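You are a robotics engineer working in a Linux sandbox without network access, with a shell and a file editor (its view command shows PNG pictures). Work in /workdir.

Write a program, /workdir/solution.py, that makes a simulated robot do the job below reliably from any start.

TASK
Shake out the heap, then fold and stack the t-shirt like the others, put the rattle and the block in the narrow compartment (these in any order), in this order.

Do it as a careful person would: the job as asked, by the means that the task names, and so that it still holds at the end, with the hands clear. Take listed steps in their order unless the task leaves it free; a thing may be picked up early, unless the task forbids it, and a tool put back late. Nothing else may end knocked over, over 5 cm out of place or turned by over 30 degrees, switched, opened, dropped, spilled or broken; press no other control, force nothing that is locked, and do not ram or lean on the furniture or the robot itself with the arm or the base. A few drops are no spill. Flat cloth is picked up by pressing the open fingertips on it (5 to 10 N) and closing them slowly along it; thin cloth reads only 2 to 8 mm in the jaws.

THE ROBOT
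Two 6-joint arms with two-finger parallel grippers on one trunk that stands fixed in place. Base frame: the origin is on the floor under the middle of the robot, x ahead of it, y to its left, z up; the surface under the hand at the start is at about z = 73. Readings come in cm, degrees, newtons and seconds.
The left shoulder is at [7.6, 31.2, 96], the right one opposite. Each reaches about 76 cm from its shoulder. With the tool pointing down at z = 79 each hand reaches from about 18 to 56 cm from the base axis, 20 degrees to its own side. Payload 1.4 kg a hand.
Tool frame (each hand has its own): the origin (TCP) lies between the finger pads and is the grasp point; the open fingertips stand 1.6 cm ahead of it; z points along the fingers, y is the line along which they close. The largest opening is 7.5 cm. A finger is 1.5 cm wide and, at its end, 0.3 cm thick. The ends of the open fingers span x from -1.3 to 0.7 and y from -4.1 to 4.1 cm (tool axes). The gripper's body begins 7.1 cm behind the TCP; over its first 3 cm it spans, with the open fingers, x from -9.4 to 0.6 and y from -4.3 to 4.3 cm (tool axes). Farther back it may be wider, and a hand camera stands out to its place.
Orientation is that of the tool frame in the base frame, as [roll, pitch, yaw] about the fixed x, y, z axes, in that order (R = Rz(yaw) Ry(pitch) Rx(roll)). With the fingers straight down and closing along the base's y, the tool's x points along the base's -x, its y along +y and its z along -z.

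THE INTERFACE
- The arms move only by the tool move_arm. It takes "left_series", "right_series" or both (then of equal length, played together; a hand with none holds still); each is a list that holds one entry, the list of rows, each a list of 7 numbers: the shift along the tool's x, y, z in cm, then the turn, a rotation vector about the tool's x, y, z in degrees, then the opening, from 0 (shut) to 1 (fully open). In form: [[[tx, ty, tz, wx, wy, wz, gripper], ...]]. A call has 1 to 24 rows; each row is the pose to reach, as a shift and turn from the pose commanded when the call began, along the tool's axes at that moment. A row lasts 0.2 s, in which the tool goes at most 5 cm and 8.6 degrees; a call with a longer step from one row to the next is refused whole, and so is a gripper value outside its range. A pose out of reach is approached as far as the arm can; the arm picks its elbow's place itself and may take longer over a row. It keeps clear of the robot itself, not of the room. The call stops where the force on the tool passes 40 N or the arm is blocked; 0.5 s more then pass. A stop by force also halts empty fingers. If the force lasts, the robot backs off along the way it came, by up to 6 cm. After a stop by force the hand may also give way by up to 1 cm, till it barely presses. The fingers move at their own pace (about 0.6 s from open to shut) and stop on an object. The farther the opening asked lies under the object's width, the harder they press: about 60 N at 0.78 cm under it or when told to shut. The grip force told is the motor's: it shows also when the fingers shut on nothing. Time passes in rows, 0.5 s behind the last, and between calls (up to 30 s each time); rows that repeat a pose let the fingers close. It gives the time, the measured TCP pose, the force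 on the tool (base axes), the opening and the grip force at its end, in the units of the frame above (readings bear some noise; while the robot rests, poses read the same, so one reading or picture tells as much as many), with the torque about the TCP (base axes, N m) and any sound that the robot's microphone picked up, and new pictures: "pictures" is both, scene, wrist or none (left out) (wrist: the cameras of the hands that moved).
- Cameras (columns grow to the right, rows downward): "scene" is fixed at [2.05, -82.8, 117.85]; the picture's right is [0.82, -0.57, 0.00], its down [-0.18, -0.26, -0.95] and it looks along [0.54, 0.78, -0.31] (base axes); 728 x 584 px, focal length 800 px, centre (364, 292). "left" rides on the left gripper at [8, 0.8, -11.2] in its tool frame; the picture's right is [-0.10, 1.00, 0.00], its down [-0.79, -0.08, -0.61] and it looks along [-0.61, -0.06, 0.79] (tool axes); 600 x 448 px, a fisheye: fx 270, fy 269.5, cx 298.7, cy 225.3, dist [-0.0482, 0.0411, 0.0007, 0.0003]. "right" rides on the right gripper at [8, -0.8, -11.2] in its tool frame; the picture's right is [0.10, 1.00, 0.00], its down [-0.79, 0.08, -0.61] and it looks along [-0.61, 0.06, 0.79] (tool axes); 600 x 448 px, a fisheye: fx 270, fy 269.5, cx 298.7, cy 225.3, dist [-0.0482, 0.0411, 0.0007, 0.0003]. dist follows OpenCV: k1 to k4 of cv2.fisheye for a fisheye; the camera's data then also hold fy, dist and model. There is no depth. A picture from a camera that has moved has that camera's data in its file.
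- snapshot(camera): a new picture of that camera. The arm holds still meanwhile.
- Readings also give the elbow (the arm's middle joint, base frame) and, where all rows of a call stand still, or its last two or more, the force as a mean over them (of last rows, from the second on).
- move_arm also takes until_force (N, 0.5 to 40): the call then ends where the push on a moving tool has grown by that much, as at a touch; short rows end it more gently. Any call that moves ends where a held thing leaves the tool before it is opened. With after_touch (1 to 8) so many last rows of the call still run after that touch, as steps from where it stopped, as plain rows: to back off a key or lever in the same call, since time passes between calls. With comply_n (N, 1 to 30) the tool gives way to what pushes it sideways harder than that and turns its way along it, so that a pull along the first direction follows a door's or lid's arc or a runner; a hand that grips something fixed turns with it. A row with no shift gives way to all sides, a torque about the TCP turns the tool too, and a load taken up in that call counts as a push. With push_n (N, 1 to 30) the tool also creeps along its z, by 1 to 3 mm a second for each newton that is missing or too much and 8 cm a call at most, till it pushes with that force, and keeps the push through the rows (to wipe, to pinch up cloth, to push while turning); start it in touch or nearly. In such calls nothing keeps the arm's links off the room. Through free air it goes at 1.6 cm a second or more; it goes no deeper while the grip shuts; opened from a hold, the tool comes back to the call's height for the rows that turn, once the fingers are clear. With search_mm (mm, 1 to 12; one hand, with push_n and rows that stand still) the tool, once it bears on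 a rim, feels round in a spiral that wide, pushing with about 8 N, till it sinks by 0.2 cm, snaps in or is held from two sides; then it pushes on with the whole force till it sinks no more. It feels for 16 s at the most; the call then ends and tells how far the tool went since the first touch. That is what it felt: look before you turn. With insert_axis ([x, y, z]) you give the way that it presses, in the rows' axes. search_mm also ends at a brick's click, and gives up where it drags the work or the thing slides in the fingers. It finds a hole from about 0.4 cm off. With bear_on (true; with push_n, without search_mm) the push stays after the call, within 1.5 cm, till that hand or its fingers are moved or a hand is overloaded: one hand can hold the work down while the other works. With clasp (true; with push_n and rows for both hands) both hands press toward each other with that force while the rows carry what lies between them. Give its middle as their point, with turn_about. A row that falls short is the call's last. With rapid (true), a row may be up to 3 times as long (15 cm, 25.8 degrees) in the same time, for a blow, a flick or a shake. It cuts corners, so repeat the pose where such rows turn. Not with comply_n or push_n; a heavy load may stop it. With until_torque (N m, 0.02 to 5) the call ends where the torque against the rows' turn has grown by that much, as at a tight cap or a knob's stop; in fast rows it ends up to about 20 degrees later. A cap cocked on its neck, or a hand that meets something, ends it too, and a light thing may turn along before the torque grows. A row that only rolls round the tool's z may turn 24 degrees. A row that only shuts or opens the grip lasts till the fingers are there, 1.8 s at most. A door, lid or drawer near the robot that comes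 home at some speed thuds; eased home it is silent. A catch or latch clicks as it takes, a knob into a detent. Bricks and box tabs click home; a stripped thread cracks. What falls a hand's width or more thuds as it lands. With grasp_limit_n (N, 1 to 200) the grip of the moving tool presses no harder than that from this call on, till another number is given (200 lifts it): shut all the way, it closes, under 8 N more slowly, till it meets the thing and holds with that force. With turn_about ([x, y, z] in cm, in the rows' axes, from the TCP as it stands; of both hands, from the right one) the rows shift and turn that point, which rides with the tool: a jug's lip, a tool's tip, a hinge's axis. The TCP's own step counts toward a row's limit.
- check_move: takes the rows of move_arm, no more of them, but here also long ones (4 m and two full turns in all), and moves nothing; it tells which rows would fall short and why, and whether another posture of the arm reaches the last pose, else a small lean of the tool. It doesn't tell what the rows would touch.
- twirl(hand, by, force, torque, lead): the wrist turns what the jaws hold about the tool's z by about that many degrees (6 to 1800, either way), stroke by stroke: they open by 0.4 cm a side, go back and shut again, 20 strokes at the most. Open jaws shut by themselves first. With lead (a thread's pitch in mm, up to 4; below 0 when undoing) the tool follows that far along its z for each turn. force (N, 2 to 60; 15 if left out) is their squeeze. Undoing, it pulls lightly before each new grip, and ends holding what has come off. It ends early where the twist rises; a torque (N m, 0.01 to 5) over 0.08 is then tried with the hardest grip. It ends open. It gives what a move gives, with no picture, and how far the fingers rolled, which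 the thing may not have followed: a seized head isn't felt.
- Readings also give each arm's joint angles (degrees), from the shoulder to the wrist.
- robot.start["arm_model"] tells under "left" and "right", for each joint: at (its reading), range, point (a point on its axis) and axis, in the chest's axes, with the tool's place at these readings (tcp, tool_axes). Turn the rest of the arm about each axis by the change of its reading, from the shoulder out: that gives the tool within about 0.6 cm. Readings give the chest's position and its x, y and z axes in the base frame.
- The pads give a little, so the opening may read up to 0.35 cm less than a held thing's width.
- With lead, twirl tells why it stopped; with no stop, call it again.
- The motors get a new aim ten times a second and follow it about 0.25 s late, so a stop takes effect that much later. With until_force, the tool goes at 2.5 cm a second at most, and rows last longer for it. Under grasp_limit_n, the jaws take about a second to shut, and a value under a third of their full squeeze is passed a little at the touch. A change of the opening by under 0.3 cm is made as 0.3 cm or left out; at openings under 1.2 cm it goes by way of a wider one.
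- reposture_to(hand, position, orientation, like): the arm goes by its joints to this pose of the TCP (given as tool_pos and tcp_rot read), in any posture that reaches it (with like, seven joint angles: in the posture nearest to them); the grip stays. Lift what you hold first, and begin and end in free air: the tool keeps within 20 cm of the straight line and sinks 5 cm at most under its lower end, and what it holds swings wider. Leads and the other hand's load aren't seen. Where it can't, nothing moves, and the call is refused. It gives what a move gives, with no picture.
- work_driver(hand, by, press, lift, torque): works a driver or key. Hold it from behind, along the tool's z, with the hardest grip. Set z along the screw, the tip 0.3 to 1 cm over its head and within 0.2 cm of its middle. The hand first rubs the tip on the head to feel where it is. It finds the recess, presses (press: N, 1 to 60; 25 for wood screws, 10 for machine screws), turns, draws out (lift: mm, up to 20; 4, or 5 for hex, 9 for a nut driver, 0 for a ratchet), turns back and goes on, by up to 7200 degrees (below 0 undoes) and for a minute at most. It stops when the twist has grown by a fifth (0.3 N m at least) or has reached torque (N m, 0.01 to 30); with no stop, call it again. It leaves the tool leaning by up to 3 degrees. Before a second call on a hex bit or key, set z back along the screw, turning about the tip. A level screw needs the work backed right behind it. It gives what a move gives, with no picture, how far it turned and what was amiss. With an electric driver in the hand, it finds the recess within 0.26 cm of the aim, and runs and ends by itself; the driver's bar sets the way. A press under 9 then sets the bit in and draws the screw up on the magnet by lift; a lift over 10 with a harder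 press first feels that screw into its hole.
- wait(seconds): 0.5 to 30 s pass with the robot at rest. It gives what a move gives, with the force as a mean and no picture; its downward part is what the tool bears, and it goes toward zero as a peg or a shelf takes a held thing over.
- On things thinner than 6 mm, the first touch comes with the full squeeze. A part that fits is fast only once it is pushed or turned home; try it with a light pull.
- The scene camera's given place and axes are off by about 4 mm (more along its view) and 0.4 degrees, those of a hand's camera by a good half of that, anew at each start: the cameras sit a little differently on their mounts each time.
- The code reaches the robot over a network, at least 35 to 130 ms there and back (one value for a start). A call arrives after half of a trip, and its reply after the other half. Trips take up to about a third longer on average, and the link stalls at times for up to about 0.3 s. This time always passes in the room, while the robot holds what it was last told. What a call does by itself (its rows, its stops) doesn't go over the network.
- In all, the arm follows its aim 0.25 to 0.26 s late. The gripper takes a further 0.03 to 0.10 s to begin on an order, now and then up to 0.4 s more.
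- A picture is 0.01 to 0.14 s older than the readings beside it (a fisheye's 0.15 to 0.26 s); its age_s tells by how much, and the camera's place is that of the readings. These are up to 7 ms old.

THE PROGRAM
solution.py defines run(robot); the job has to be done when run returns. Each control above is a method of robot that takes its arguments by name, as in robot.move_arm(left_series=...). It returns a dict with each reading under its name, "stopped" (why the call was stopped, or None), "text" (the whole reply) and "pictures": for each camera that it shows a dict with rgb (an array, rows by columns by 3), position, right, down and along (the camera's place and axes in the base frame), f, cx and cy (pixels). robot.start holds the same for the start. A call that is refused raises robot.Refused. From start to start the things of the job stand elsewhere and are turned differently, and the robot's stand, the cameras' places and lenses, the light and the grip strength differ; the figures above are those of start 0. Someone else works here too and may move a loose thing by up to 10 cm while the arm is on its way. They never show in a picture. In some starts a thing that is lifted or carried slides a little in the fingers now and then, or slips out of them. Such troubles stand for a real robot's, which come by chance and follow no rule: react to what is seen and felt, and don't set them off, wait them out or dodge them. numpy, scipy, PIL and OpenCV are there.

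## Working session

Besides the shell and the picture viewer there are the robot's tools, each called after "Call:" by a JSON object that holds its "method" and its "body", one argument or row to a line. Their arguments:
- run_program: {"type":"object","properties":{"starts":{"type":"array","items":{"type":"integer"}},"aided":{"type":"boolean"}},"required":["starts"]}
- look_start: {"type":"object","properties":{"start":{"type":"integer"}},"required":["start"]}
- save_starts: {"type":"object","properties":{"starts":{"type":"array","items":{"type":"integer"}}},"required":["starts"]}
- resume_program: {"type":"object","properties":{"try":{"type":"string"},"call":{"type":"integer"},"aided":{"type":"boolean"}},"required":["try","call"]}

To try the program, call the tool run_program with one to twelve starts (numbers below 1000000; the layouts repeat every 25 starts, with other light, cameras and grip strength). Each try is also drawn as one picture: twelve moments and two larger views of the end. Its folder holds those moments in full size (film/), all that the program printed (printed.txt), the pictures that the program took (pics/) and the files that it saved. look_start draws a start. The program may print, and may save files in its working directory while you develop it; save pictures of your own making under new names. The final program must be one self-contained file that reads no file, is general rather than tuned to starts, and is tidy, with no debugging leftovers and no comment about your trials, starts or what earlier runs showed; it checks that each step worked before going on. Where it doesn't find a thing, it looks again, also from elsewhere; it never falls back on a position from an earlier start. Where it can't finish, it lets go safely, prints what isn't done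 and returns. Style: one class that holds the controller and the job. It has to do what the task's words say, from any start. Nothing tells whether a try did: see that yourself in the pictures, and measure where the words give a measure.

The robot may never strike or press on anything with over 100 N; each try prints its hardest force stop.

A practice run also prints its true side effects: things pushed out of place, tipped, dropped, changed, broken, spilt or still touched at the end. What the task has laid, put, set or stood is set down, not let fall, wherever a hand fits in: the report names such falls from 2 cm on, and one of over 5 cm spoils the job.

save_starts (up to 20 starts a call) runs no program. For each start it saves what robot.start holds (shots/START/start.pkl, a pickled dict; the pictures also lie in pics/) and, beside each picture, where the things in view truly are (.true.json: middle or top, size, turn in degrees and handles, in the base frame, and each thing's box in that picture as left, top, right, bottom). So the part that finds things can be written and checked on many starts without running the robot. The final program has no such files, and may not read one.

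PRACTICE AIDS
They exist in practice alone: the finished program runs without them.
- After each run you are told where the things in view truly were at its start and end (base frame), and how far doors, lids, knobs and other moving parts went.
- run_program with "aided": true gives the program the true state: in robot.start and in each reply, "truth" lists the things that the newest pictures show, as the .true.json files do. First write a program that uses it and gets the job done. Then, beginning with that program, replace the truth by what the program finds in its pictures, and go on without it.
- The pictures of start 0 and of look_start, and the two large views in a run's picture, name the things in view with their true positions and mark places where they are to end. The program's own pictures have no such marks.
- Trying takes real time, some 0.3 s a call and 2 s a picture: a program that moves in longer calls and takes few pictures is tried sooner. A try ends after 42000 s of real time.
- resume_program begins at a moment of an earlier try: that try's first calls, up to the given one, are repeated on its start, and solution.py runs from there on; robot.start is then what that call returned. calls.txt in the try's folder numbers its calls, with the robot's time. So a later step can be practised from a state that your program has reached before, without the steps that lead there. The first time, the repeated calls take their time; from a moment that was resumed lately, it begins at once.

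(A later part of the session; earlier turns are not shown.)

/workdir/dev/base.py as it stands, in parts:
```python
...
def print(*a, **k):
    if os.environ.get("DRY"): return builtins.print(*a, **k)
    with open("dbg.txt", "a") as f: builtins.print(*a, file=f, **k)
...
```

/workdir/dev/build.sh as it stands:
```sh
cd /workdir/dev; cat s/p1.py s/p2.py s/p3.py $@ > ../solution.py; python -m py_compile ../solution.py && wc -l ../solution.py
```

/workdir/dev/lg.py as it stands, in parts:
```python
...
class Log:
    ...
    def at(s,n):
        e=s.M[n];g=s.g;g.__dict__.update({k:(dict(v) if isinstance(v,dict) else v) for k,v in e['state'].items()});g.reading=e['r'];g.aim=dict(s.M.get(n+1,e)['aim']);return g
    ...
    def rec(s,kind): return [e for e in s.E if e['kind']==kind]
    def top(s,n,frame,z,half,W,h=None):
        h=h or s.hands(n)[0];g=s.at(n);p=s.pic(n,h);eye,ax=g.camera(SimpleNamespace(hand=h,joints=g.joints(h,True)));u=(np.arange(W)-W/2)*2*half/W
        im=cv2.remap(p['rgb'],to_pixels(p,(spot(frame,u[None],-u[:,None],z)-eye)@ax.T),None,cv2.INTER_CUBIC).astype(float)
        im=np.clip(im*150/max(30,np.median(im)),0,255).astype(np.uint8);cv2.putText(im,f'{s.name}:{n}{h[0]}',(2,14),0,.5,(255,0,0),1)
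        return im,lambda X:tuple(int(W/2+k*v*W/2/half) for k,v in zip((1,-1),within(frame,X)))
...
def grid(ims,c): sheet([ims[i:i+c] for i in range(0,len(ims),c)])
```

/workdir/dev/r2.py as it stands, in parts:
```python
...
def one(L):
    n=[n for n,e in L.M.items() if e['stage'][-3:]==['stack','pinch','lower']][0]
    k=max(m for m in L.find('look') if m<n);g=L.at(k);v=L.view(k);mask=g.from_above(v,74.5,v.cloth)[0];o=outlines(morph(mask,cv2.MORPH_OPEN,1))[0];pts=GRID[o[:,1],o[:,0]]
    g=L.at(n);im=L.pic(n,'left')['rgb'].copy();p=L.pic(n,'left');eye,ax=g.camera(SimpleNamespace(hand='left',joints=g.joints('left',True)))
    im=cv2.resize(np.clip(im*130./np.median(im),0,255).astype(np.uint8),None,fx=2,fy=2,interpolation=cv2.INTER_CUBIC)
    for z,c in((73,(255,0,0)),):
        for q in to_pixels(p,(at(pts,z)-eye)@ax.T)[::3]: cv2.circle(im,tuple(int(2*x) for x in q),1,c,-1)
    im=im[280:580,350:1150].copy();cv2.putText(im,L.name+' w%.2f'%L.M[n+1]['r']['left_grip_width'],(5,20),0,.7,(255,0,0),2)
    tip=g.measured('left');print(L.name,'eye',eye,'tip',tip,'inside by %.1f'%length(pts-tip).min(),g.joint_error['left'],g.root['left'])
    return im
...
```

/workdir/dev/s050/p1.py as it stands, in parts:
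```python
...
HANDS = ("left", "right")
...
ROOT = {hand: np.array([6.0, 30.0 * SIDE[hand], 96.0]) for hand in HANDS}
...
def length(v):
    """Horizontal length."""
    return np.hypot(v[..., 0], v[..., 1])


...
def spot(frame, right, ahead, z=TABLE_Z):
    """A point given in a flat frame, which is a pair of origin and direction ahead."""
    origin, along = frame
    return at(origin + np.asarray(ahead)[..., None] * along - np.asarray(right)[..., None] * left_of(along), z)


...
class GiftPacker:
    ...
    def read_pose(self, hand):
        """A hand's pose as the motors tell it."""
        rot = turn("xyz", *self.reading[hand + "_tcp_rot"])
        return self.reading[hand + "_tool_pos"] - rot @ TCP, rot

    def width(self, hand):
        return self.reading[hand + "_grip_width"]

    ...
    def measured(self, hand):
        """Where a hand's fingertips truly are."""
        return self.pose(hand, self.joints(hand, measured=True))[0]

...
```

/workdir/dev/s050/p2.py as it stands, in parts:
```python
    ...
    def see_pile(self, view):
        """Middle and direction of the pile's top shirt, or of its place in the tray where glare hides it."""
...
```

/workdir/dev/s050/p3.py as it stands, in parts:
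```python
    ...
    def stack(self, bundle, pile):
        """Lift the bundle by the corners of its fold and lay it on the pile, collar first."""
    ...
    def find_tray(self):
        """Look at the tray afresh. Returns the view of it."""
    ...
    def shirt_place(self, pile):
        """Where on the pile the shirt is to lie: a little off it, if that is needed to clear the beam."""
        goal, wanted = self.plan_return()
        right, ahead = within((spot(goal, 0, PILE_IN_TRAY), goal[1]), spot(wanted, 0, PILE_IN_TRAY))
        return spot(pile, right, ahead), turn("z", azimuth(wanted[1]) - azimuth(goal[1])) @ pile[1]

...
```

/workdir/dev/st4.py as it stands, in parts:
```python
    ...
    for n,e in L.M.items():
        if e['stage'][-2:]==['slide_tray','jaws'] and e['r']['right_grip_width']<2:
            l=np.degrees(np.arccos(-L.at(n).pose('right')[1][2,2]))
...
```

View /tmp/v.png

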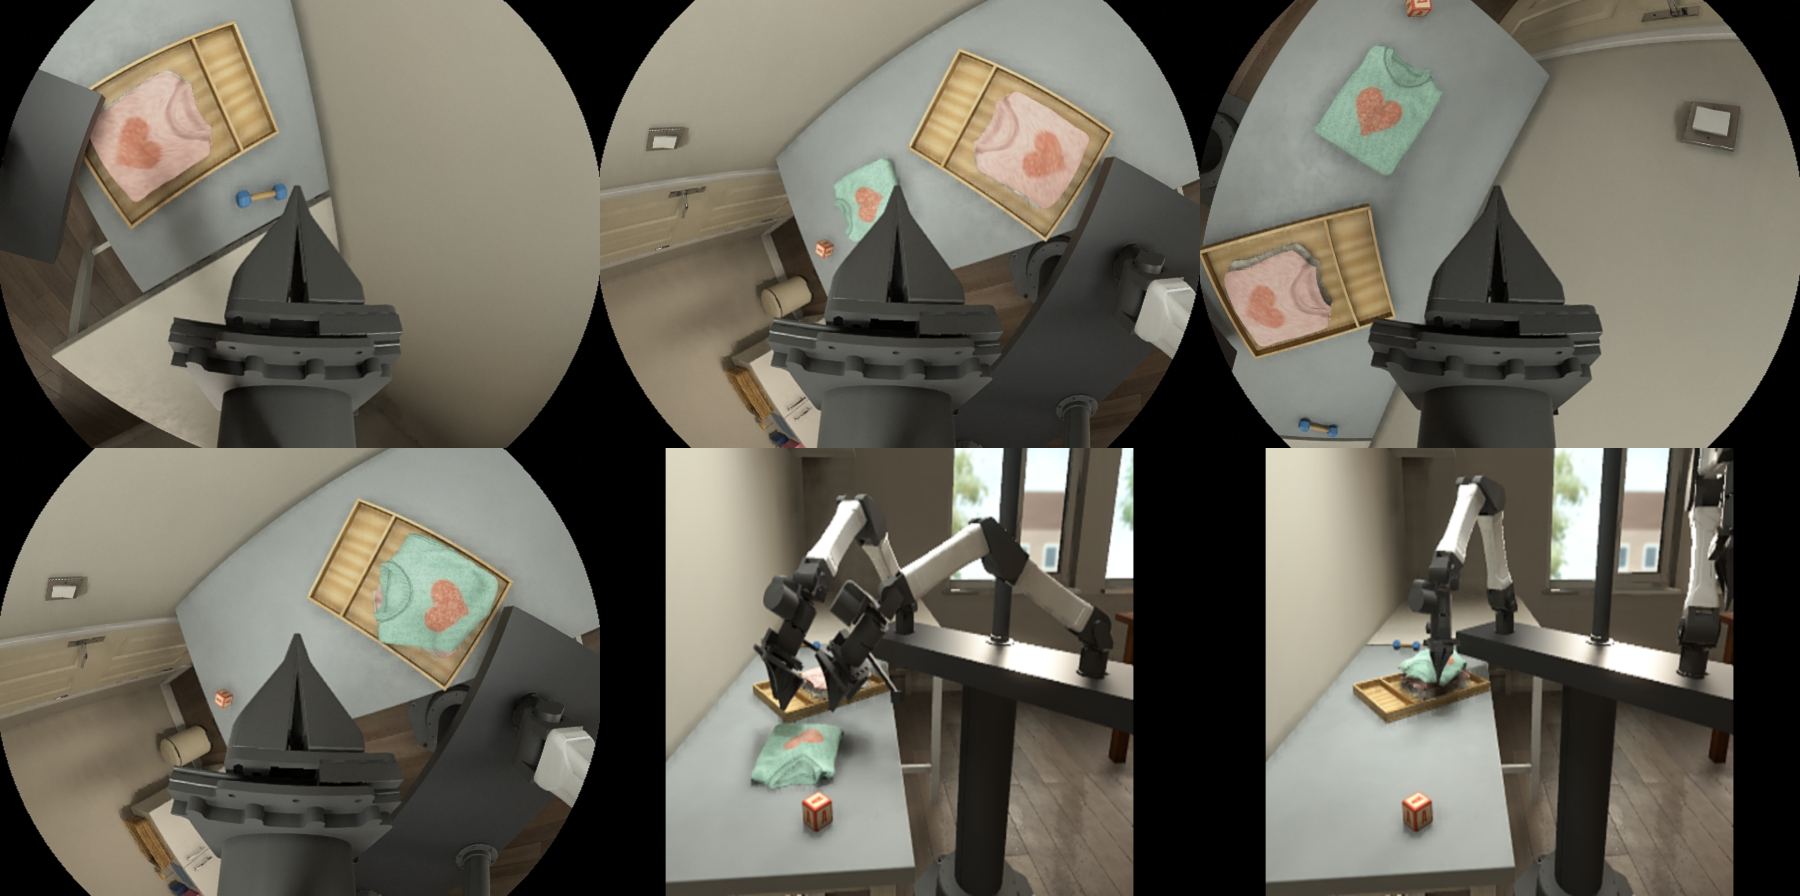

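```bash
cd /workdir; sed -n 108,126p runs/050_start629/calls.txt | tr '\n' ';'; wc -l runs/050_start629/calls.txt; head -3 runs/050_start629/calls.txt; cat dev/wrap.py; cat runs/050_start629/pics/150_right.json; sed -n 419,488p solution.py
```

```text
108 228.9 s move_arm;109 229.7 s move_arm;110 233.9 s move_arm;111 235.0 s move_arm;112 235.8 s move_arm;113 236.9 s move_arm;114 237.9 s move_arm;115 241.8 s move_arm;116 242.7 s move_arm;117 244.1 s move_arm;118 245.4 s move_arm;119 249.0 s move_arm;120 249.9 s move_arm;121 255.9 s move_arm;122 257.2 s move_arm;123 258.0 s move_arm;124 262.8 s move_arm;125 265.2 s move_arm;126 270.8 s move_arm;239 runs/050_start629/calls.txt
1 2.2 s move_arm
2 3.1 s move_arm
3 4.3 s move_arm


import os, pickle, sys, time, traceback
def _stage():
    f = sys._getframe(); n = []
    while f:
        if hasattr(GiftPacker, f.f_code.co_name) and not f.f_code.co_name.startswith("_"): n.append(f.f_code.co_name)
        f = f.f_back
    return [x for x in n[::-1] if x not in ("run", "send", "drive", "trace", "attempt", "work", "stack_shirt", "spread", "fill_compartment")]
class _Spy:
    def __init__(s, robot): s.robot = robot; s.start = robot.start; s.Refused = robot.Refused; s.file = open("log2.pkl", "wb"); s.n = 0; s.t0 = time.time()
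    def put(s, **e): pickle.dump(dict(e, n=s.n, stage=_stage()), s.file); s.file.flush()
    def move_arm(s, **kw):
        st = _stage(); own = "pictures" in kw
        if not own and st:
            if st[-1] in ("shake_out", "shake", "stack", "turn_over"): kw["pictures"] = "both"
            elif st[-1] == "lower" or st[-2:] in (["pinch", "jaws"], ["take_toy", "jaws"], ["carry_toy", "jaws"], ["slide_tray", "jaws"]): kw["pictures"] = "wrist"
        r = s.robot.move_arm(**kw); s.n += 1; q = {k: v for k, v in r.items() if k != "text"}; g = s.g
        q["pictures"] = {c: dict(p, rgb=cv2.imencode(".png" if own else ".jpg", p["rgb"])[1]) for c, p in (r.get("pictures") or {}).items()}
        s.put(kind="move", kw=kw, r=q, aim=dict(g.aim), wall=time.time() - s.t0, cpu=time.process_time(),
              state=dict(table=g.table, tray=g.tray, toys=dict(g.toys), joint_error=dict(g.joint_error), root=dict(g.root), stacked=g.stacked))
        return r
def _watch(name):
    f = getattr(GiftPacker, name); static = isinstance(GiftPacker.__dict__[name], staticmethod)
    def small(x):
        if isinstance(x, np.ndarray) and x.size > 200 or isinstance(x, SimpleNamespace): return None
        return [small(y) for y in x] if isinstance(x, (tuple, list)) else x
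    def _w(self, *a, **k):
        out = f(*a, **k) if static else f(self, *a, **k)
        self.robot.put(kind=name, args=small(a), out=small(out)); return out
    _w.__name__ = name; setattr(GiftPacker, name, _w)
def run(robot):
    for n in "plan_shirt face_collar align axis pinch turn_over see_pile see_tray heap_grips take_toy stack slide_tray carry_toy".split():
        if hasattr(GiftPacker, n): _watch(n)
    spy = _Spy(robot); spy.put(kind="start", r=robot.start); g = spy.g = GiftPacker(spy)
    _variant(g, robot)
    try:
        g.work()
    except Exception:
        tb = traceback.format_exc(); spy.put(kind="error", text=tb); print("EXC", tb[-400:])
{"position": [27.8, -36.4, 127.26], "right": [-0.827, -0.3208, -0.4616], "down": [-0.4382, 0.8822, 0.1722], "along": [0.352, 0.3447, -0.8702], "f": 270.0, "cx": 298.7, "cy": 225.3, "fy": 269.5, "dist": [-0.0482, 0.0411, 0.0007, 0.0003], "model": "fisheye", "age_s": 0.166}    def send(self, rows, **options):
        """Command each hand's list of poses, as they are read. Returns whether all were reached."""
        count = len(next(iter(rows.values())))
        for first in range(0, count, 24):
            series = {}
            for hand, poses in rows.items():
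                tip0, rot0 = self.aim[hand]
                series[hand + "_series"] = [[
                    np.r_[rot0.T @ (tip + rot @ TCP - tip0) - TCP, rotation_vector(rot0.T @ rot),
                          self.opening[hand]].tolist() for tip, rot in poses[first:first + 24]]]
            self.reading = self.robot.move_arm(**series, **options)
            short = {key.split()[0]: str(note) for key, note in self.reading.items() if "out of reach" in key}
            cut = self.reading["stopped"] or any("short by 0.0 cm" not in note for note in short.values())
            for hand, poses in rows.items():
                (tip, rot), read = poses[first:first + 24][-1], self.read_pose(hand)
                kept = read[1] if hand in short else rot
                self.aim[hand] = read if cut else (tip + (rot - kept) @ TCP, kept)
            self.aim_in_doubt |= bool(cut or short)
            if self.reading["stopped"]:
                self.aim = {hand: self.read_pose(hand) for hand in HANDS}
                raise RuntimeError(f"a move was stopped: {self.reading['stopped']}")
            if cut:
                return False
        return True

    def drive(self, courses, step, swivel=8.0):
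        """Go through joint readings, ahead of the joints' friction, by at most step cm and swivel degrees a row."""
        courses = {hand: np.vstack([self.joints(hand), q]) for hand, q in courses.items()}
        marks = np.arange(len(next(iter(courses.values()))))
        for q in courses.values():
            q[1:-1] += FRICTION * np.tanh(q[2:] - q[1:-1])

        def poses(hand, times):
            between = np.array([np.interp(times, marks, joint) for joint in courses[hand].T]).T
            heights = np.interp(times, marks, [forward(q)[0][2] for q in courses[hand]])
            return [(ROOT[hand] + at(tip, z), rot) for (tip, rot), z in zip(map(forward, between), heights)]

        times, need = np.linspace(0, marks[-1], 6 * marks[-1] + 1), 1e-6
        for hand in courses:
            tips, rots = map(np.array, zip(*poses(hand, times)))
            swivels = rotation_vector(rots[1:] @ rots[:-1].transpose(0, 2, 1))
            need = np.maximum(need, np.linalg.norm([np.diff(tips, axis=0) / step, swivels / swivel], axis=2).max(0))
        rows = np.r_[0, np.cumsum(need)]
        times = np.interp(np.linspace(0, rows[-1], int(np.ceil(rows[-1])) + 1)[1:], rows, times)
        if not self.send({hand: poses(hand, times) for hand in courses}):
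            if swivel < 3:
                raise RuntimeError("an arm could not follow its way")
            nearest = sum(np.abs(q - self.joints(hand)).sum(1) for hand, q in courses.items()).argmin()
            self.drive({hand: q[min(nearest + 1, marks[-1]):] for hand, q in courses.items()}, step * 0.6, swivel * 0.6)

    def trace(self, stations, step=4.5):
        """Move in straight lines through stations, each a dict of the hands' true poses."""
        last = {hand: self.pose(hand) for hand in stations[0]}
        dense = {hand: [] for hand in last}
        for station in stations:
            changes = {hand: (tip - last[hand][0], rotation_vector(rot @ last[hand][1].T))
                       for hand, (tip, rot) in station.items()}
            count = 1 + int(max(np.linalg.norm([shift / 7, swivel / 25], axis=1).max()
                                for shift, swivel in changes.values()))
            for hand, (shift, swivel) in changes.items():
                dense[hand] += [(self.within_reach(hand, last[hand][0] + shift * t), about(swivel * t) @ last[hand][1])
                                for t in np.arange(1, count + 1) / count]
            last = station
        order = sorted(dense, key=lambda hand: -max(length(tip - ROOT[hand]) for tip, _ in dense[hand]))
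        others = [self.balls(OTHER[order[0]]) + FAR * (len(order) - 1)] * len(dense[order[0]])
        courses = {}
        for hand in order + order[:len(order) - 1]:
            courses[hand], others = self.postures(hand, dense[hand], others)
        self.drive(courses, step)
```

```bash
cd /workdir/dev; cat > b2.py <<'E'
def body(g, plan, name):
    bundle = spot(plan, 0, 9.5), -plan[1]
    pile = g.see_pile(g.find_tray())
    g.stack(bundle, g.shirt_place(pile))
    g.find_tray()
E
python mkres2.py b2.py 050:629:120:150 && bash build.sh wrap.py var.py
```

```text
629 249.9 (array([ 34.7, -39.7,   0. ]), array([ 1. , -0.2, -0. ])) {'left': array([-0. , -0.1,  0. ,  1.2, -0.4,  3.1]), 'right': array([-0.2,  0.1, -0.3, -1.5,  1.8, -1.5])} {'left': array([ 6.6, 30.3, 96.2]), 'right': array([  5.4, -30.5,  96.5])}
1796 ../solution.py
```

Call:
{"method": "resume_program", "body": {
  "try": "050_start629",
  "call": 120
}}

```text
start 629: the program ran to its end; ended at 295 s after 20 calls; force stops 0; side effects: gift tray was pushed out of place; picture: runs/051_start629/film.png
truly, at the start (base frame, cm): green baby t-shirt middle [35.3, -29.7, 75.3], its own corners (two of the hem, then the upper outer ends) [[26.6, -27.1, 73.2], [29.8, -35.7, 74.5], [35.8, -40.1, 74.1], [37.2, -19.2, 73.1]], the middle of its top edge [43.0, -38.0, 74.5], 24% lying open; rattle middle [70.5, -25.7, 74.6], turned -153.0 degrees; narrow compartment top [28.4, -63.4, 73.6], turned -127.0 degrees; block middle [71.0, 4.5, 74.9], turned -92.0 degrees; folded baby t-shirt middle [14.0, -53.0, 76.6], turned -126.0 degrees; folded baby t-shirt middle [15.0, -52.7, 74.6], turned -128.0 degrees; wooden gift tray middle [18.1, -55.6, 74.3], turned -127.0 degrees
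truly, at the end (base frame, cm): green baby t-shirt middle [30.4, -39.8, 79.0], its own corners (two of the hem, then the upper outer ends) [[37.1, -40.2, 79.0], [34.9, -40.9, 79.0], [35.5, -38.4, 80.2], [34.1, -35.4, 78.5]], the middle of its top edge [40.4, -39.9, 76.3], 29% lying open; rattle middle [11.0, -79.2, 74.6], turned 120.0 degrees; narrow compartment top [47.2, -42.1, 73.6], turned -100.0 degrees; block middle [71.0, 4.5, 74.9], turned -92.0 degrees; folded baby t-shirt middle [29.6, -39.3, 76.6], turned -99.0 degrees; folded baby t-shirt middle [29.8, -39.1, 74.6], turned -102.0 degrees; wooden gift tray middle [34.5, -39.8, 74.3], turned -100.0 degrees
truly, parts that move: light switch rocker turns from -7 (shut) to 7 (open) degrees: -7 at the start, -7 to -7 on the way, -7 at the end
```

```bash
cd /workdir/dev; cp final_050.py ../solution.py; cat lg.py; cat > v1.py <<'E'
from lg import *
L=Log(sys.argv[1],sys.argv[2]);ims=[]
for e in L.E:
    if e['kind']=='move':
        r=e['r'];print(e['n'],e['stage'],r['clock'],len(list(e['kw'].values())[0][0]),r['left_tool_pos'],r['right_tool_pos'],r['left_grip_width'],r['right_grip_width'],list(r['pictures']),[k for k in r if 'reach' in k])
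        if 'stack' in e['stage']:
            for c,p in r['pictures'].items():
                im=cv2.resize(cv2.imdecode(p['rgb'],1)[...,::-1],(450,336));cv2.putText(im,f"{e['n']} {c}",(2,14),0,.5,(255,0,0),1);ims.append(im)
ims+=[ims[0]*0]*(-len(ims)%4)
cv2.imwrite('/tmp/v.png',np.vstack([np.hstack(ims[i:i+4]) for i in range(0,len(ims),4)])[...,::-1])
E
python v1.py 051 629
```

```text
import sys,pickle,glob,os
exec(compile(''.join(open(f'/workdir/dev/s/p{i}.py').read() for i in (1,2,3)),'sol','exec'))
np.set_printoptions(precision=1,suppress=True,linewidth=220,legacy='1.25')
def starts(run,arg='all'): return [p.split('start')[1] for p in sorted([os.path.dirname(p) for p in glob.glob(f'/workdir/runs/{run}_start*/log2.pkl')],key=lambda p:int(p.split('start')[1].split('_')[0])%25)] if arg=='all' else arg.split(',')
class Log:
    def __init__(s,run,start):
        s.E=[];f=open(f'/workdir/runs/{run}_start{start}/log2.pkl','rb');s.name=start
        try:
            while 1: s.E.append(pickle.load(f))
        except Exception: pass
        for e in s.E:
            if e['kind']=='align' and 'fold' in e['stage']: e.update(kind='axis',out=(e['out'],38.8))
        s.M={e['n']:e for e in s.E if e['kind']=='move'};s.g=GiftPacker(SimpleNamespace(start=s.E[0]['r'],Refused=KeyError))
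    def at(s,n):
        e=s.M[n];g=s.g;g.__dict__.update({k:(dict(v) if isinstance(v,dict) else v) for k,v in e['state'].items()});g.reading=e['r'];g.aim=dict(s.M.get(n+1,e)['aim']);return g
    def pic(s,n,c): p=s.M[n]['r']['pictures'][c];return dict(p,rgb=cv2.imdecode(p['rgb'],1))
    def hands(s,n): return [h for h in HANDS if h+'_series' in s.M[n]['kw']]
    def view(s,n,h=None): h=h or s.hands(n)[0];return s.at(n).interpret(h,s.pic(n,h))
    def find(s,*words): return [n for n,e in s.M.items() if all(any(x in e['stage'] for x in w.split('|')) for w in words)]
    def truth(s,n,name):
        for k in list(range(n,0,-1))+list(range(n,len(s.M))):
            T=[t for t in s.M[k]['r'].get('truth') or [] if name in t['name']]
            if T: return max(T,key=lambda t:t.get('centre',[0,0,0])[2])
    def rec(s,kind): return [e for e in s.E if e['kind']==kind]
    def top(s,n,frame,z,half,W,h=None):
        h=h or s.hands(n)[0];g=s.at(n);p=s.pic(n,h);eye,ax=g.camera(SimpleNamespace(hand=h,joints=g.joints(h,True)));u=(np.arange(W)-W/2)*2*half/W
        im=cv2.remap(p['rgb'],to_pixels(p,(spot(frame,u[None],-u[:,None],z)-eye)@ax.T),None,cv2.INTER_CUBIC).astype(float)
        im=np.clip(im*150/max(30,np.median(im)),0,255).astype(np.uint8);cv2.putText(im,f'{s.name}:{n}{h[0]}',(2,14),0,.5,(255,0,0),1)
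        return im,lambda X:tuple(int(W/2+k*v*W/2/half) for k,v in zip((1,-1),within(frame,X)))
def sheet(rows):
    n=max(map(len,rows));z=0*next(r[0] for r in rows if r);cv2.imwrite('/tmp/v.png',np.vstack([np.hstack(r+[z]*(n-len(r))) for r in rows])[...,::-1])
def grid(ims,c): sheet([ims[i:i+c] for i in range(0,len(ims),c)])
1 ['find_tray', 'view_of', 'reach', 'travel'] 252.6 1 [25.22, 39.04, 104.17] [32.8, -32.25, 115.34] 0.0 0.0 [] []
2 ['find_tray', 'view_of', 'look'] 253.4 1 [25.22, 39.05, 104.17] [32.79, -32.33, 115.36] 0.0 0.0 ['right'] []
3 ['stack', 'see_bundle', 'see_cloth', 'view_of', 'reach', 'travel'] 259.5 24 [25.22, 39.04, 104.17] [54.74, -21.57, 110.81] 0.0 0.0 [] []
4 ['stack', 'see_bundle', 'see_cloth', 'view_of', 'reach', 'travel'] 260.6 2 [25.22, 39.05, 104.17] [57.41, -22.1, 110.94] 0.0 0.0 [] []
5 ['stack', 'see_bundle', 'see_cloth', 'view_of', 'look'] 261.4 1 [25.22, 39.05, 104.17] [57.41, -22.16, 110.94] 0.0 0.0 ['right'] []
6 ['stack', 'pinch', 'reach', 'travel'] 267.5 24 [53.34, -3.08, 92.63] [56.55, -25.41, 86.28] 6.8 6.72 [] []
7 ['stack', 'pinch', 'reach', 'travel'] 269.1 5 [49.58, -14.65, 82.77] [57.79, -23.93, 82.34] 6.8 6.72 [] []
8 ['stack', 'pinch', 'lower'] 271.4 8 [50.48, -15.63, 75.73] [58.09, -23.75, 74.92] 6.8 6.72 ['right', 'left'] []
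9 ['stack', 'pinch', 'jaws'] 273.5 1 [50.55, -15.21, 75.93] [58.79, -23.78, 75.11] 0.56 0.68 ['right', 'left'] []
10 ['stack'] 279.4 24 [44.55, -30.42, 99.46] [44.88, -42.23, 99.48] 0.56 0.64 ['scene', 'right', 'left'] []
11 ['stack'] 280.7 2 [41.73, -34.81, 99.29] [40.85, -46.46, 99.11] 0.56 0.64 ['scene', 'right', 'left'] []
12 ['stack'] 284.0 12 [26.58, -33.07, 81.38] [24.0, -43.87, 80.4] 0.56 0.64 ['scene', 'right', 'left'] []
13 ['stack', 'settle'] 284.9 1 [26.3, -33.1, 80.82] [23.92, -43.98, 80.19] 0.56 0.64 [] []
14 ['stack', 'release', 'jaws'] 286.0 1 [25.81, -33.0, 80.75] [23.75, -43.93, 80.08] 3.36 3.36 [] []
15 ['stack', 'release'] 287.8 5 [22.06, -30.66, 88.89] [19.76, -44.51, 89.52] 3.36 3.36 [] []
16 ['stack', 'release', 'shake_off', 'jaws'] 289.2 1 [22.09, -30.63, 88.87] [19.79, -44.52, 89.52] 0.0 0.0 [] []
17 ['find_tray', 'view_of', 'reach', 'travel'] 294.5 21 [25.26, 39.27, 104.24] [32.92, -32.28, 115.29] 0.0 0.0 [] []
18 ['find_tray', 'view_of', 'look'] 295.4 1 [25.28, 39.26, 104.24] [32.92, -32.28, 115.29] 0.0 0.0 ['right'] []
```

View /tmp/v.png

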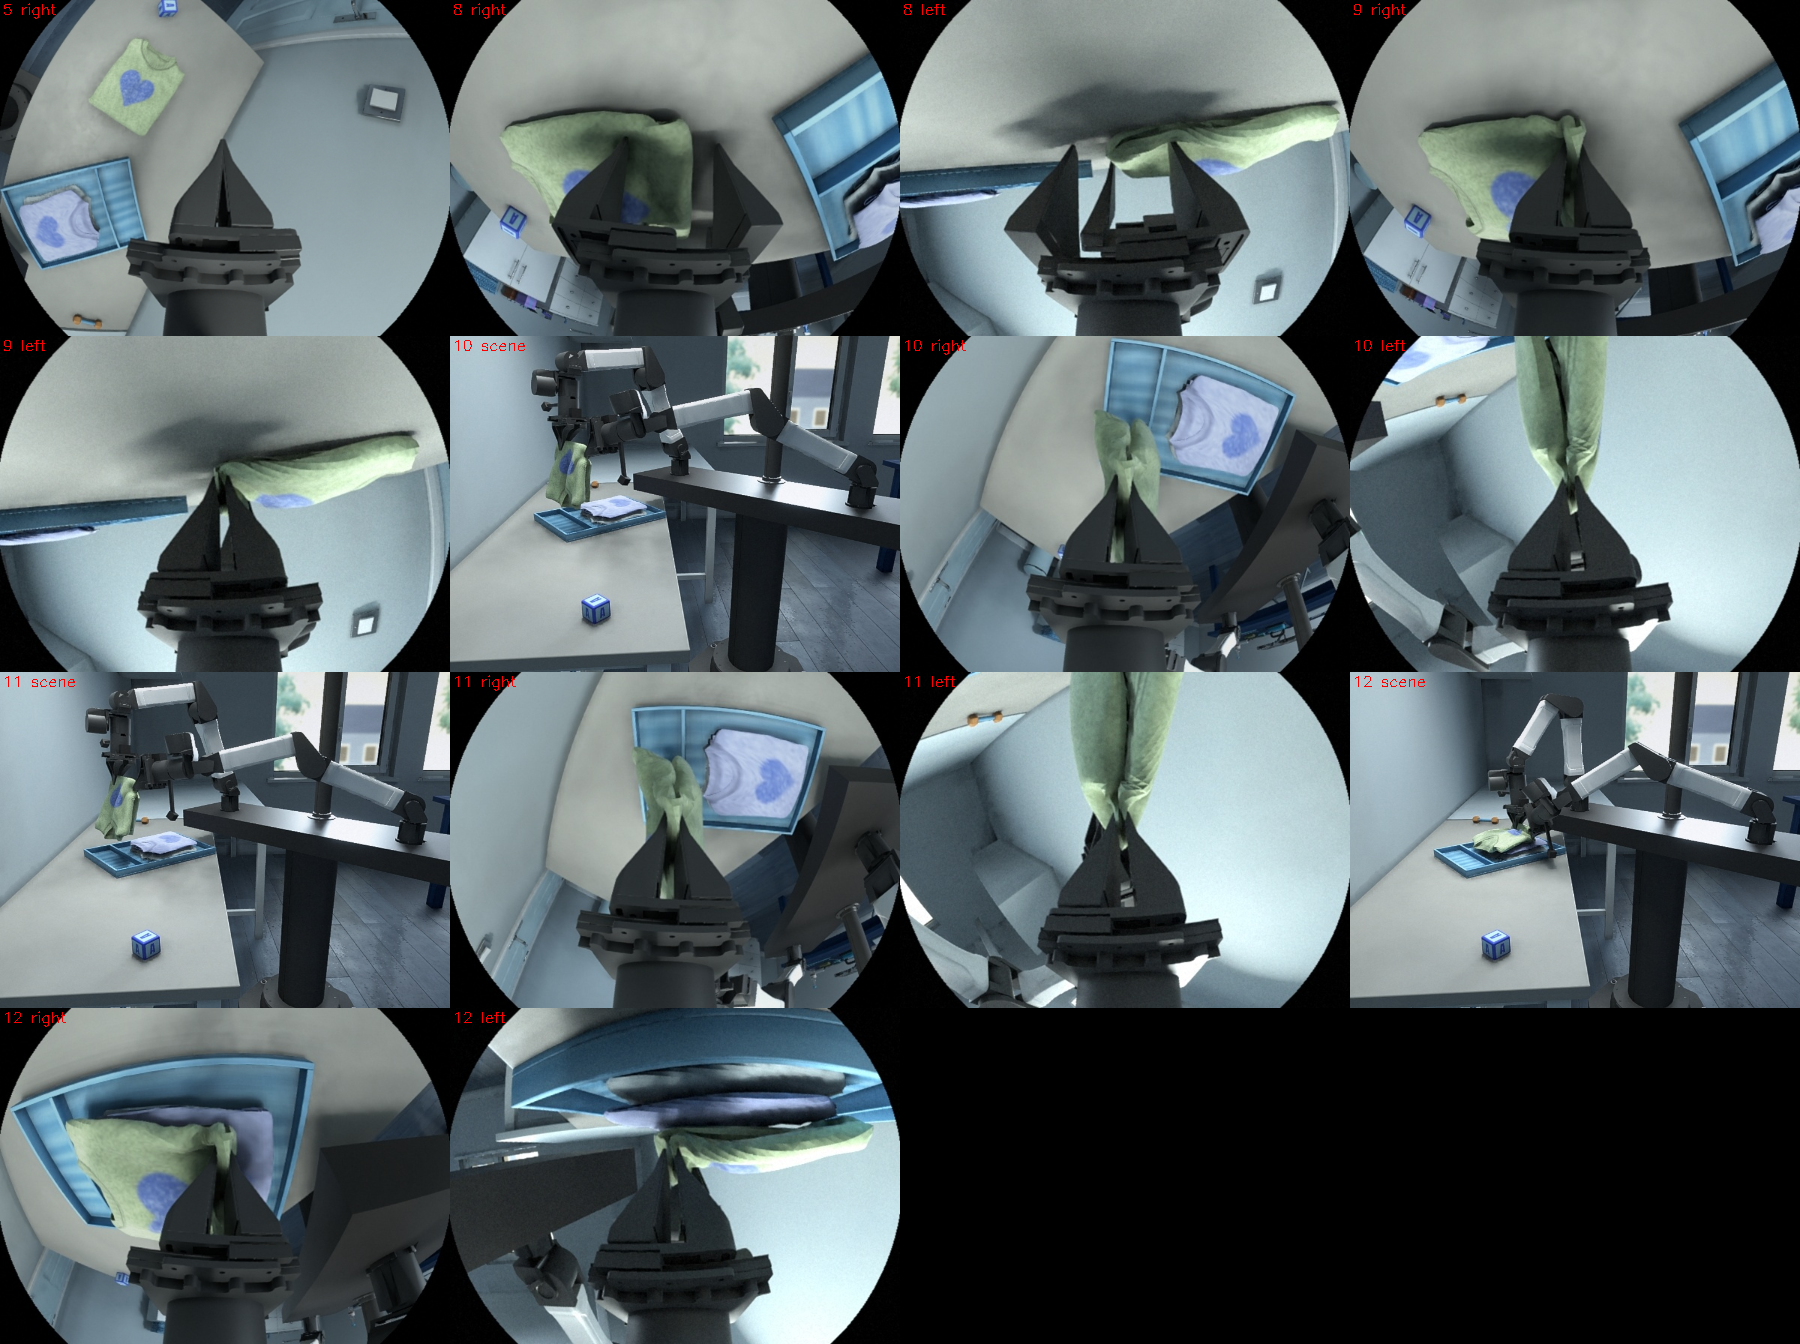

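```bash
cd /workdir/dev; for r in ../runs/04[3-7]*; do echo $r $(grep -h "^MODE" $r/solution.py); done; cat > v2.py <<'E'
from lg import *
ims=[]
for a in sys.argv[1:]:
    L=Log(*a.split(':'))
    print(a,[(n,e['r']['left_grip_width'],e['r']['right_grip_width']) for n,e in L.M.items() if e['stage'][-2:]==['pinch','jaws']])
    n=max(n for n,e in L.M.items() if e['r']['pictures']);g=L.at(n)
    ims.append(L.top(n,(g.tray[0],g.tray[1]),78.5,20,400)[0])
grid(ims,3)
E
python v2.py $(ls -d ../runs/04[3-7]* ../runs/051* | sed 's/.*runs.//; s/_start/:/')
```

```text
../runs/043_start619
../runs/044_start615
../runs/045_start619 MODE = 'cap'
../runs/046_start619 MODE = 'accept'
../runs/047_start619 MODE = 'margin'
043:619 [(10, 0.32, 0.65), (13, 0.19, 0.65), (16, 0.25, 0.65)]
044:615 []
045:619 [(10, 0.65, 0.63)]
046:619 [(10, 0.17, 0.67), (13, 0.0, 0.67), (16, 0.0, 0.67)]
047:619 [(9, 0.63, 0.73)]
051:629 [(9, 0.56, 0.68)]
```

View /tmp/v.png

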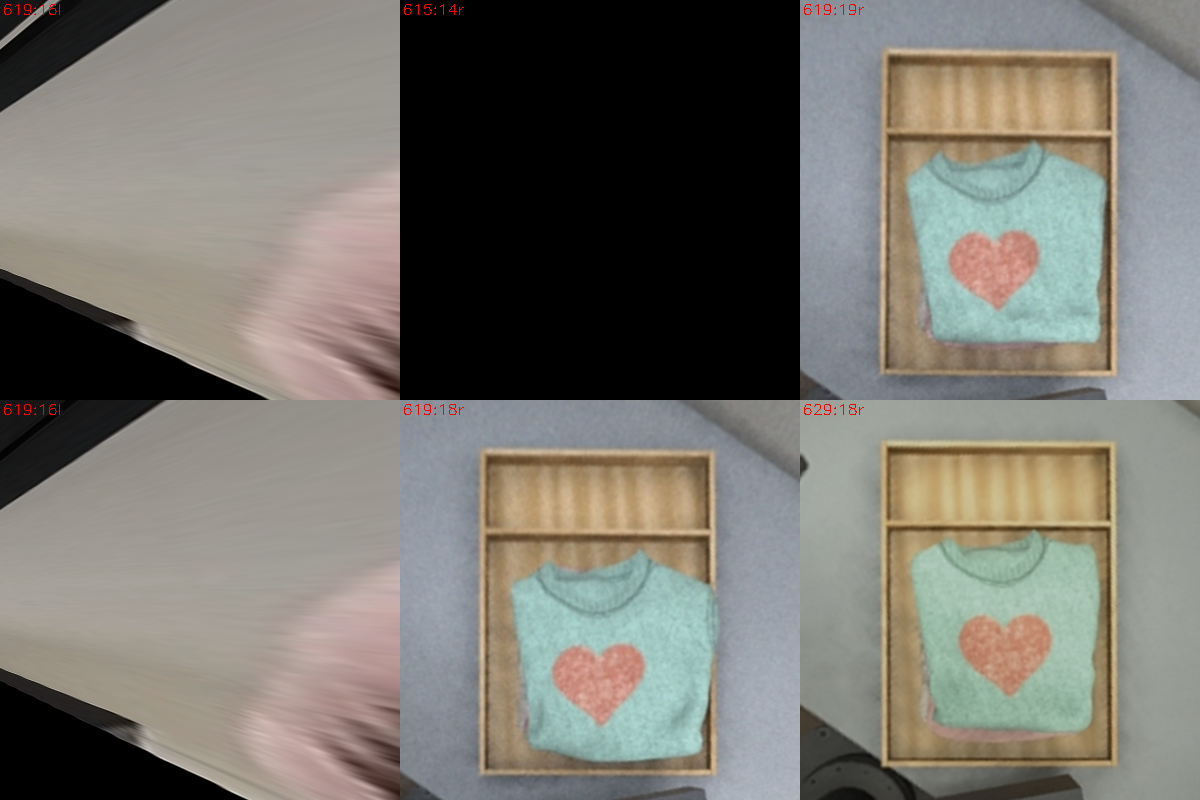

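```bash
cd /workdir/dev; cat > v3.py <<'E'
from lg import *
from multiprocessing import Pool
def one(p):
    run,s=os.path.basename(os.path.dirname(p)).split('_start')
    try: L=Log(run,s)
    except Exception: return
    N=[n for n,e in L.M.items() if 'stack' in e['stage'] and e['stage'][-2:]==['pinch','jaws']]
    if not N: return
    n=N[0];P=[e for e in L.rec('pinch') if 'stack' in e['stage']];out=[]
    lo=max(k for k in L.M if k<n and 'lower' in L.M[k]['stage'])
    for h in HANDS:
        g=L.at(lo);tip=g.measured(h);rot=g.read_pose(h)[1];f=g.reading[h+'_force'][2];w0=g.width(h)
        g=L.at(n)
        out.append((g.width(h),np.degrees(np.arccos(-rot[2,2])),tip[2],f,length(tip-ROOT[h]),rot[2,1]*57.3,w0))
    return run,s,len(N),out
if __name__=='__main__':
    R=[r for r in Pool(4).map(one,sorted(p for p in glob.glob('/workdir/runs/*/log2.pkl') if int(p.split('/')[3][:3])>=27)) if r]
    pickle.dump(R,open('/tmp/sp.pkl','wb'));print(len(R))
    for k,h in enumerate(HANDS):
        A=np.array([r[3][k] for r in R]);print(h,np.percentile(A[:,0],[0,2,5,10,25,50,75,100]).round(2).tolist())
        for r in sorted(R,key=lambda r:r[3][k][0])[:10]: print('  ',r[0],r[1],int(r[1])%25,r[2],np.round(r[3][k],2).tolist())
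        print('  median',np.median(A,0).round(2).tolist(),'corr',np.corrcoef(A.T)[0].round(2).tolist())
E
python v3.py
```

```text
112
left [0.17, 0.36, 0.53, 0.59, 0.65, 0.69, 0.74, 0.88]
   046 619 19 3 [0.17, 54.2, 73.81, 3.8, 62.13, 2.34, 6.72]
   039 534 9 3 [0.29, 53.68, 73.75, 5.5, 56.39, 5.13, 6.78]
   043 619 19 3 [0.32, 54.19, 73.85, 4.0, 62.14, 2.17, 6.72]
   028 79 4 1 [0.49, 50.62, 73.98, 5.7, 62.1, 4.27, 6.75]
   034 160 10 1 [0.51, 48.41, 73.88, 5.4, 62.42, -0.8, 6.81]
   033 141 16 1 [0.52, 38.13, 73.59, 5.1, 51.64, 4.9, 6.7]
   032 129 4 1 [0.53, 50.67, 73.61, 5.5, 61.37, 4.59, 6.78]
   031 144 19 1 [0.55, 46.81, 74.07, 7.0, 58.06, -0.55, 6.74]
   027 119 19 1 [0.56, 50.74, 74.02, 5.2, 59.24, 1.58, 6.78]
   051 629 4 1 [0.56, 51.59, 73.88, 5.7, 64.36, 5.26, 6.8]
  median [0.69, 38.14, 73.76, 8.65, 49.16, 2.4, 6.76] corr [1.0, -0.32, -0.04, 0.26, -0.24, -0.13, 0.03]
right [0.38, 0.49, 0.61, 0.64, 0.7, 0.76, 0.83, 0.91]
   029 86 11 1 [0.38, 38.3, 73.45, 9.1, 53.13, 0.39, 6.75]
   028 322 22 1 [0.43, 37.4, 73.49, 7.5, 53.46, -5.75, 6.8]
   029 83 8 1 [0.49, 31.01, 73.75, 7.0, 55.83, 4.56, 6.73]
   029 87 12 1 [0.51, 40.82, 73.39, 9.3, 53.78, -5.94, 6.78]
   028 79 4 1 [0.53, 36.3, 74.08, 6.8, 53.92, -0.24, 6.72]
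   031 124 24 1 [0.6, 38.19, 73.58, 5.2, 54.0, -4.65, 6.71]
   039 519 19 1 [0.61, 42.67, 73.47, 6.2, 52.87, -5.7, 6.79]
   028 62 12 1 [0.63, 38.67, 73.44, 7.9, 54.52, -6.13, 6.78]
   029 62 12 1 [0.63, 40.02, 73.41, 10.7, 53.86, -5.39, 6.78]
   033 150 0 1 [0.63, 42.54, 73.65, 8.8, 55.47, -8.74, 6.78]
  median [0.76, 36.76, 73.51, 8.4, 52.95, -4.52, 6.76] corr [1.0, -0.15, -0.07, 0.06, -0.2, -0.1, -0.08]
```

```bash
cd /workdir; sed -n 586,625p solution.py; sed -n 913,963p solution.py
```

```text
    def crowding(self, hand, points, rots):
        """For each rotation, a cost that rises with a twisted wrist and with lack of room at the points."""
        rooms = [self.room(hand, point, rots) for point in points]
        return 0.1 * np.abs(rooms[0][0][:, 5]) - 100 * np.minimum(np.min([gap for _, _, gap in rooms], 0), 0)

    def choose(self, options):
        """Given each hand's (points, rotations, costs), the best rotations with the arms apart, and their cost."""
        costs, rots, balls = [], [], []
        for hand, (points, candidates, cost) in options.items():
            cost = cost + self.crowding(hand, points, candidates)
            best = np.argsort(cost)[np.unique(np.geomspace(1, max(1, np.sum(cost < 400)), 200).astype(int)) - 1]
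            costs.append(cost[best])
            rots.append(candidates[best])
            balls.append([self.room(hand, point[best] if point.ndim > 1 else point, candidates[best])[1]
                          for point in points])
        total = costs[0]
        if len(options) == 2:
            gap = np.min([arms_gap(mine[:, None], other) for mine, other in zip(*balls)], 0)
            total = costs[0][:, None] + costs[1] + 20 * np.maximum(4.5 - gap, 0) ** 2
        chosen = np.unravel_index(total.argmin(), total.shape)
        return {hand: candidates[i] for hand, candidates, i in zip(options, rots, chosen)}, total.min()

    def bent(self, hand, points, rot, hinge):
        """Options for a hand that holds cloth: near a rotation, turning about the hinge rather than twisting it."""
        heading = turn("z", azimuth(points[0] - ROOT[hand]))
        turns = heading @ self.deviations @ heading.T
        twist = np.degrees(np.arccos(np.clip(turns @ hinge @ hinge, -1, 1)))
        return points, turns @ rot, twist ** 2 / 50 + 0.3 * np.linalg.norm(rotation_vector(turns), axis=1)

    @staticmethod
    def level(point, closing, slack, lean, outward=0 * UP, most_lean=50):
        """Options for jaws that close level, about along the azimuth closing, with their middle outward of a point."""
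        side, off, leans = combinations((90, -90), range(-slack, slack + 1, 5), range(-30, most_lean + 1, 4))
        rots = tool(closing + side + off, leans)
        tips = point + rots[:, :, 1] * (rots[:, :, 1] @ outward)[:, None]
        cost = 0.5 * np.abs(leans - lean) + 10 * np.maximum(leans - 42, 0) + 60 * (off / max(slack, 1)) ** 2
        return [tips, tips + 7.3 * UP], rots, cost

    # ---- Seeing ----

    def spare_reach(hand, points, closing=None, limit=74.0):
        """How much farther or nearer points could lie: for carrying, or for a pinch that closes along a direction."""
        out = at(points - ROOT[hand], 0)
        if closing is not None:
            limit = 52 + 15.5 * np.minimum(np.abs((unit(out) * left_of(closing)).sum(-1)) + 0.2, 1)
        return np.min([limit - length(out), length(out) - 19, outside(points, *BEAM_OUTLINE) - 7], 0)

    def plan_tray(self, bundle):
        """Where the tray has to stand for both hands to reach its pile, and how strained that is."""
        shifts = np.stack(combinations(np.arange(-24, 45, 1.5), np.arange(-24, 49, 1.5), [0]), 1)
        tray = self.tray[0] + shifts, toward(max(azimuth(self.tray[1]), min(azimuth(bundle[1]) - 45, -10)))
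        rim = corners(*tray, TRAY_SIZE)
        margins = [self.spare_reach(hand, spot(tray, -6.2 * SIDE[hand], PILE_IN_TRAY + ahead), limit=limit)
                   for hand in HANDS for ahead, limit in ((11.5, 74.5), (-5, 72))]
        margins += [58 - length(spot(tray, TOYS["rattle"].place, COMPARTMENT_IN_TRAY) - ROOT["right"]),
                    outside(spot(tray, 0, PILE_IN_TRAY), *BEAM_OUTLINE) - 14,
                    5 - outside(rim, *self.table, TABLE_SIZE).max(0), self.from_wall(rim).min(0),
                    outside(rim, *bundle, PILE_SIZE).min(0) - 2.5,
                    outside(corners(*bundle, PILE_SIZE)[:, None], *tray, TRAY_SIZE).min(0) - 2.5]
        cost = strain(margins) + 0.01 * length(shifts)
        return cost.min(), (tray[0][cost.argmin()], tray[1])

    def plan_shirt(self):
        """Where to lay the shirt: the middle of its hem and the direction of its collar."""
        right, ahead, angle = combinations(np.arange(-36, 25, 1.5), np.arange(-8, 7, 1.0), range(110, 261, 5))
        along = toward(angle)
        shirt = spot(self.table, right, ahead, 0) - 19 * along, along
        edge = spot(shirt, *SHIRT.T[..., None])
        margins = [1.5 - outside(edge, *self.table, TABLE_SIZE).max(0), self.from_wall(edge).min(0) - 2.5,
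                   self.from_wall(spot(shirt, 0, -4)) - 2,
                   -outside(spot(shirt, 0, 39), *self.table, TABLE_SIZE),
                   outside(edge, *BEAM_OUTLINE).min(0) - 3,
                   self.spare_reach("left", spot(shirt, 3, 6), limit=70),
                   self.spare_reach("right", spot(shirt, 16, 30), limit=71),
                   (220 - angle + azimuth(spot(shirt, -6, 18) - ROOT["right"])) / 4]
        for hand in HANDS:
            side = SIDE[hand]
            cuff = 23 * side - 1.6
            margins += [self.spare_reach(hand, spot(shirt, cuff, -1), limit=78),
                        self.from_wall(spot(shirt, cuff, -1)),
                        self.spare_reach(hand, spot(shirt, cuff, 25), limit=70),
                        self.spare_reach(hand, spot(shirt, 6 * side, 3.3), limit=70.5)]
            margins += [self.spare_reach(hand, spot(shirt, 6 * side + x, y), along) for x, y in ((0, 18), (-2, 36))]
            margins += [np.max([self.spare_reach(either, point, left_of(along)) for either in HANDS], 0)
                        for point in (spot(shirt, 21 * side, 27), spot(shirt, 14 * side, 4.5))]
        moving_tray = np.minimum(strain([outside(edge, *self.tray, TRAY_SIZE).min(0) - 4]), 1)
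        cost = strain(margins) + moving_tray + 0.004 * np.abs(angle - 180)
        best = np.argsort(cost)[:60]
        cost = cost[best] + [self.plan_tray((shirt[0][i] + 9.5 * along[i], along[i]))[0] for i in best]
        return shirt[0][best[cost.argmin()]], along[best[cost.argmin()]]
```

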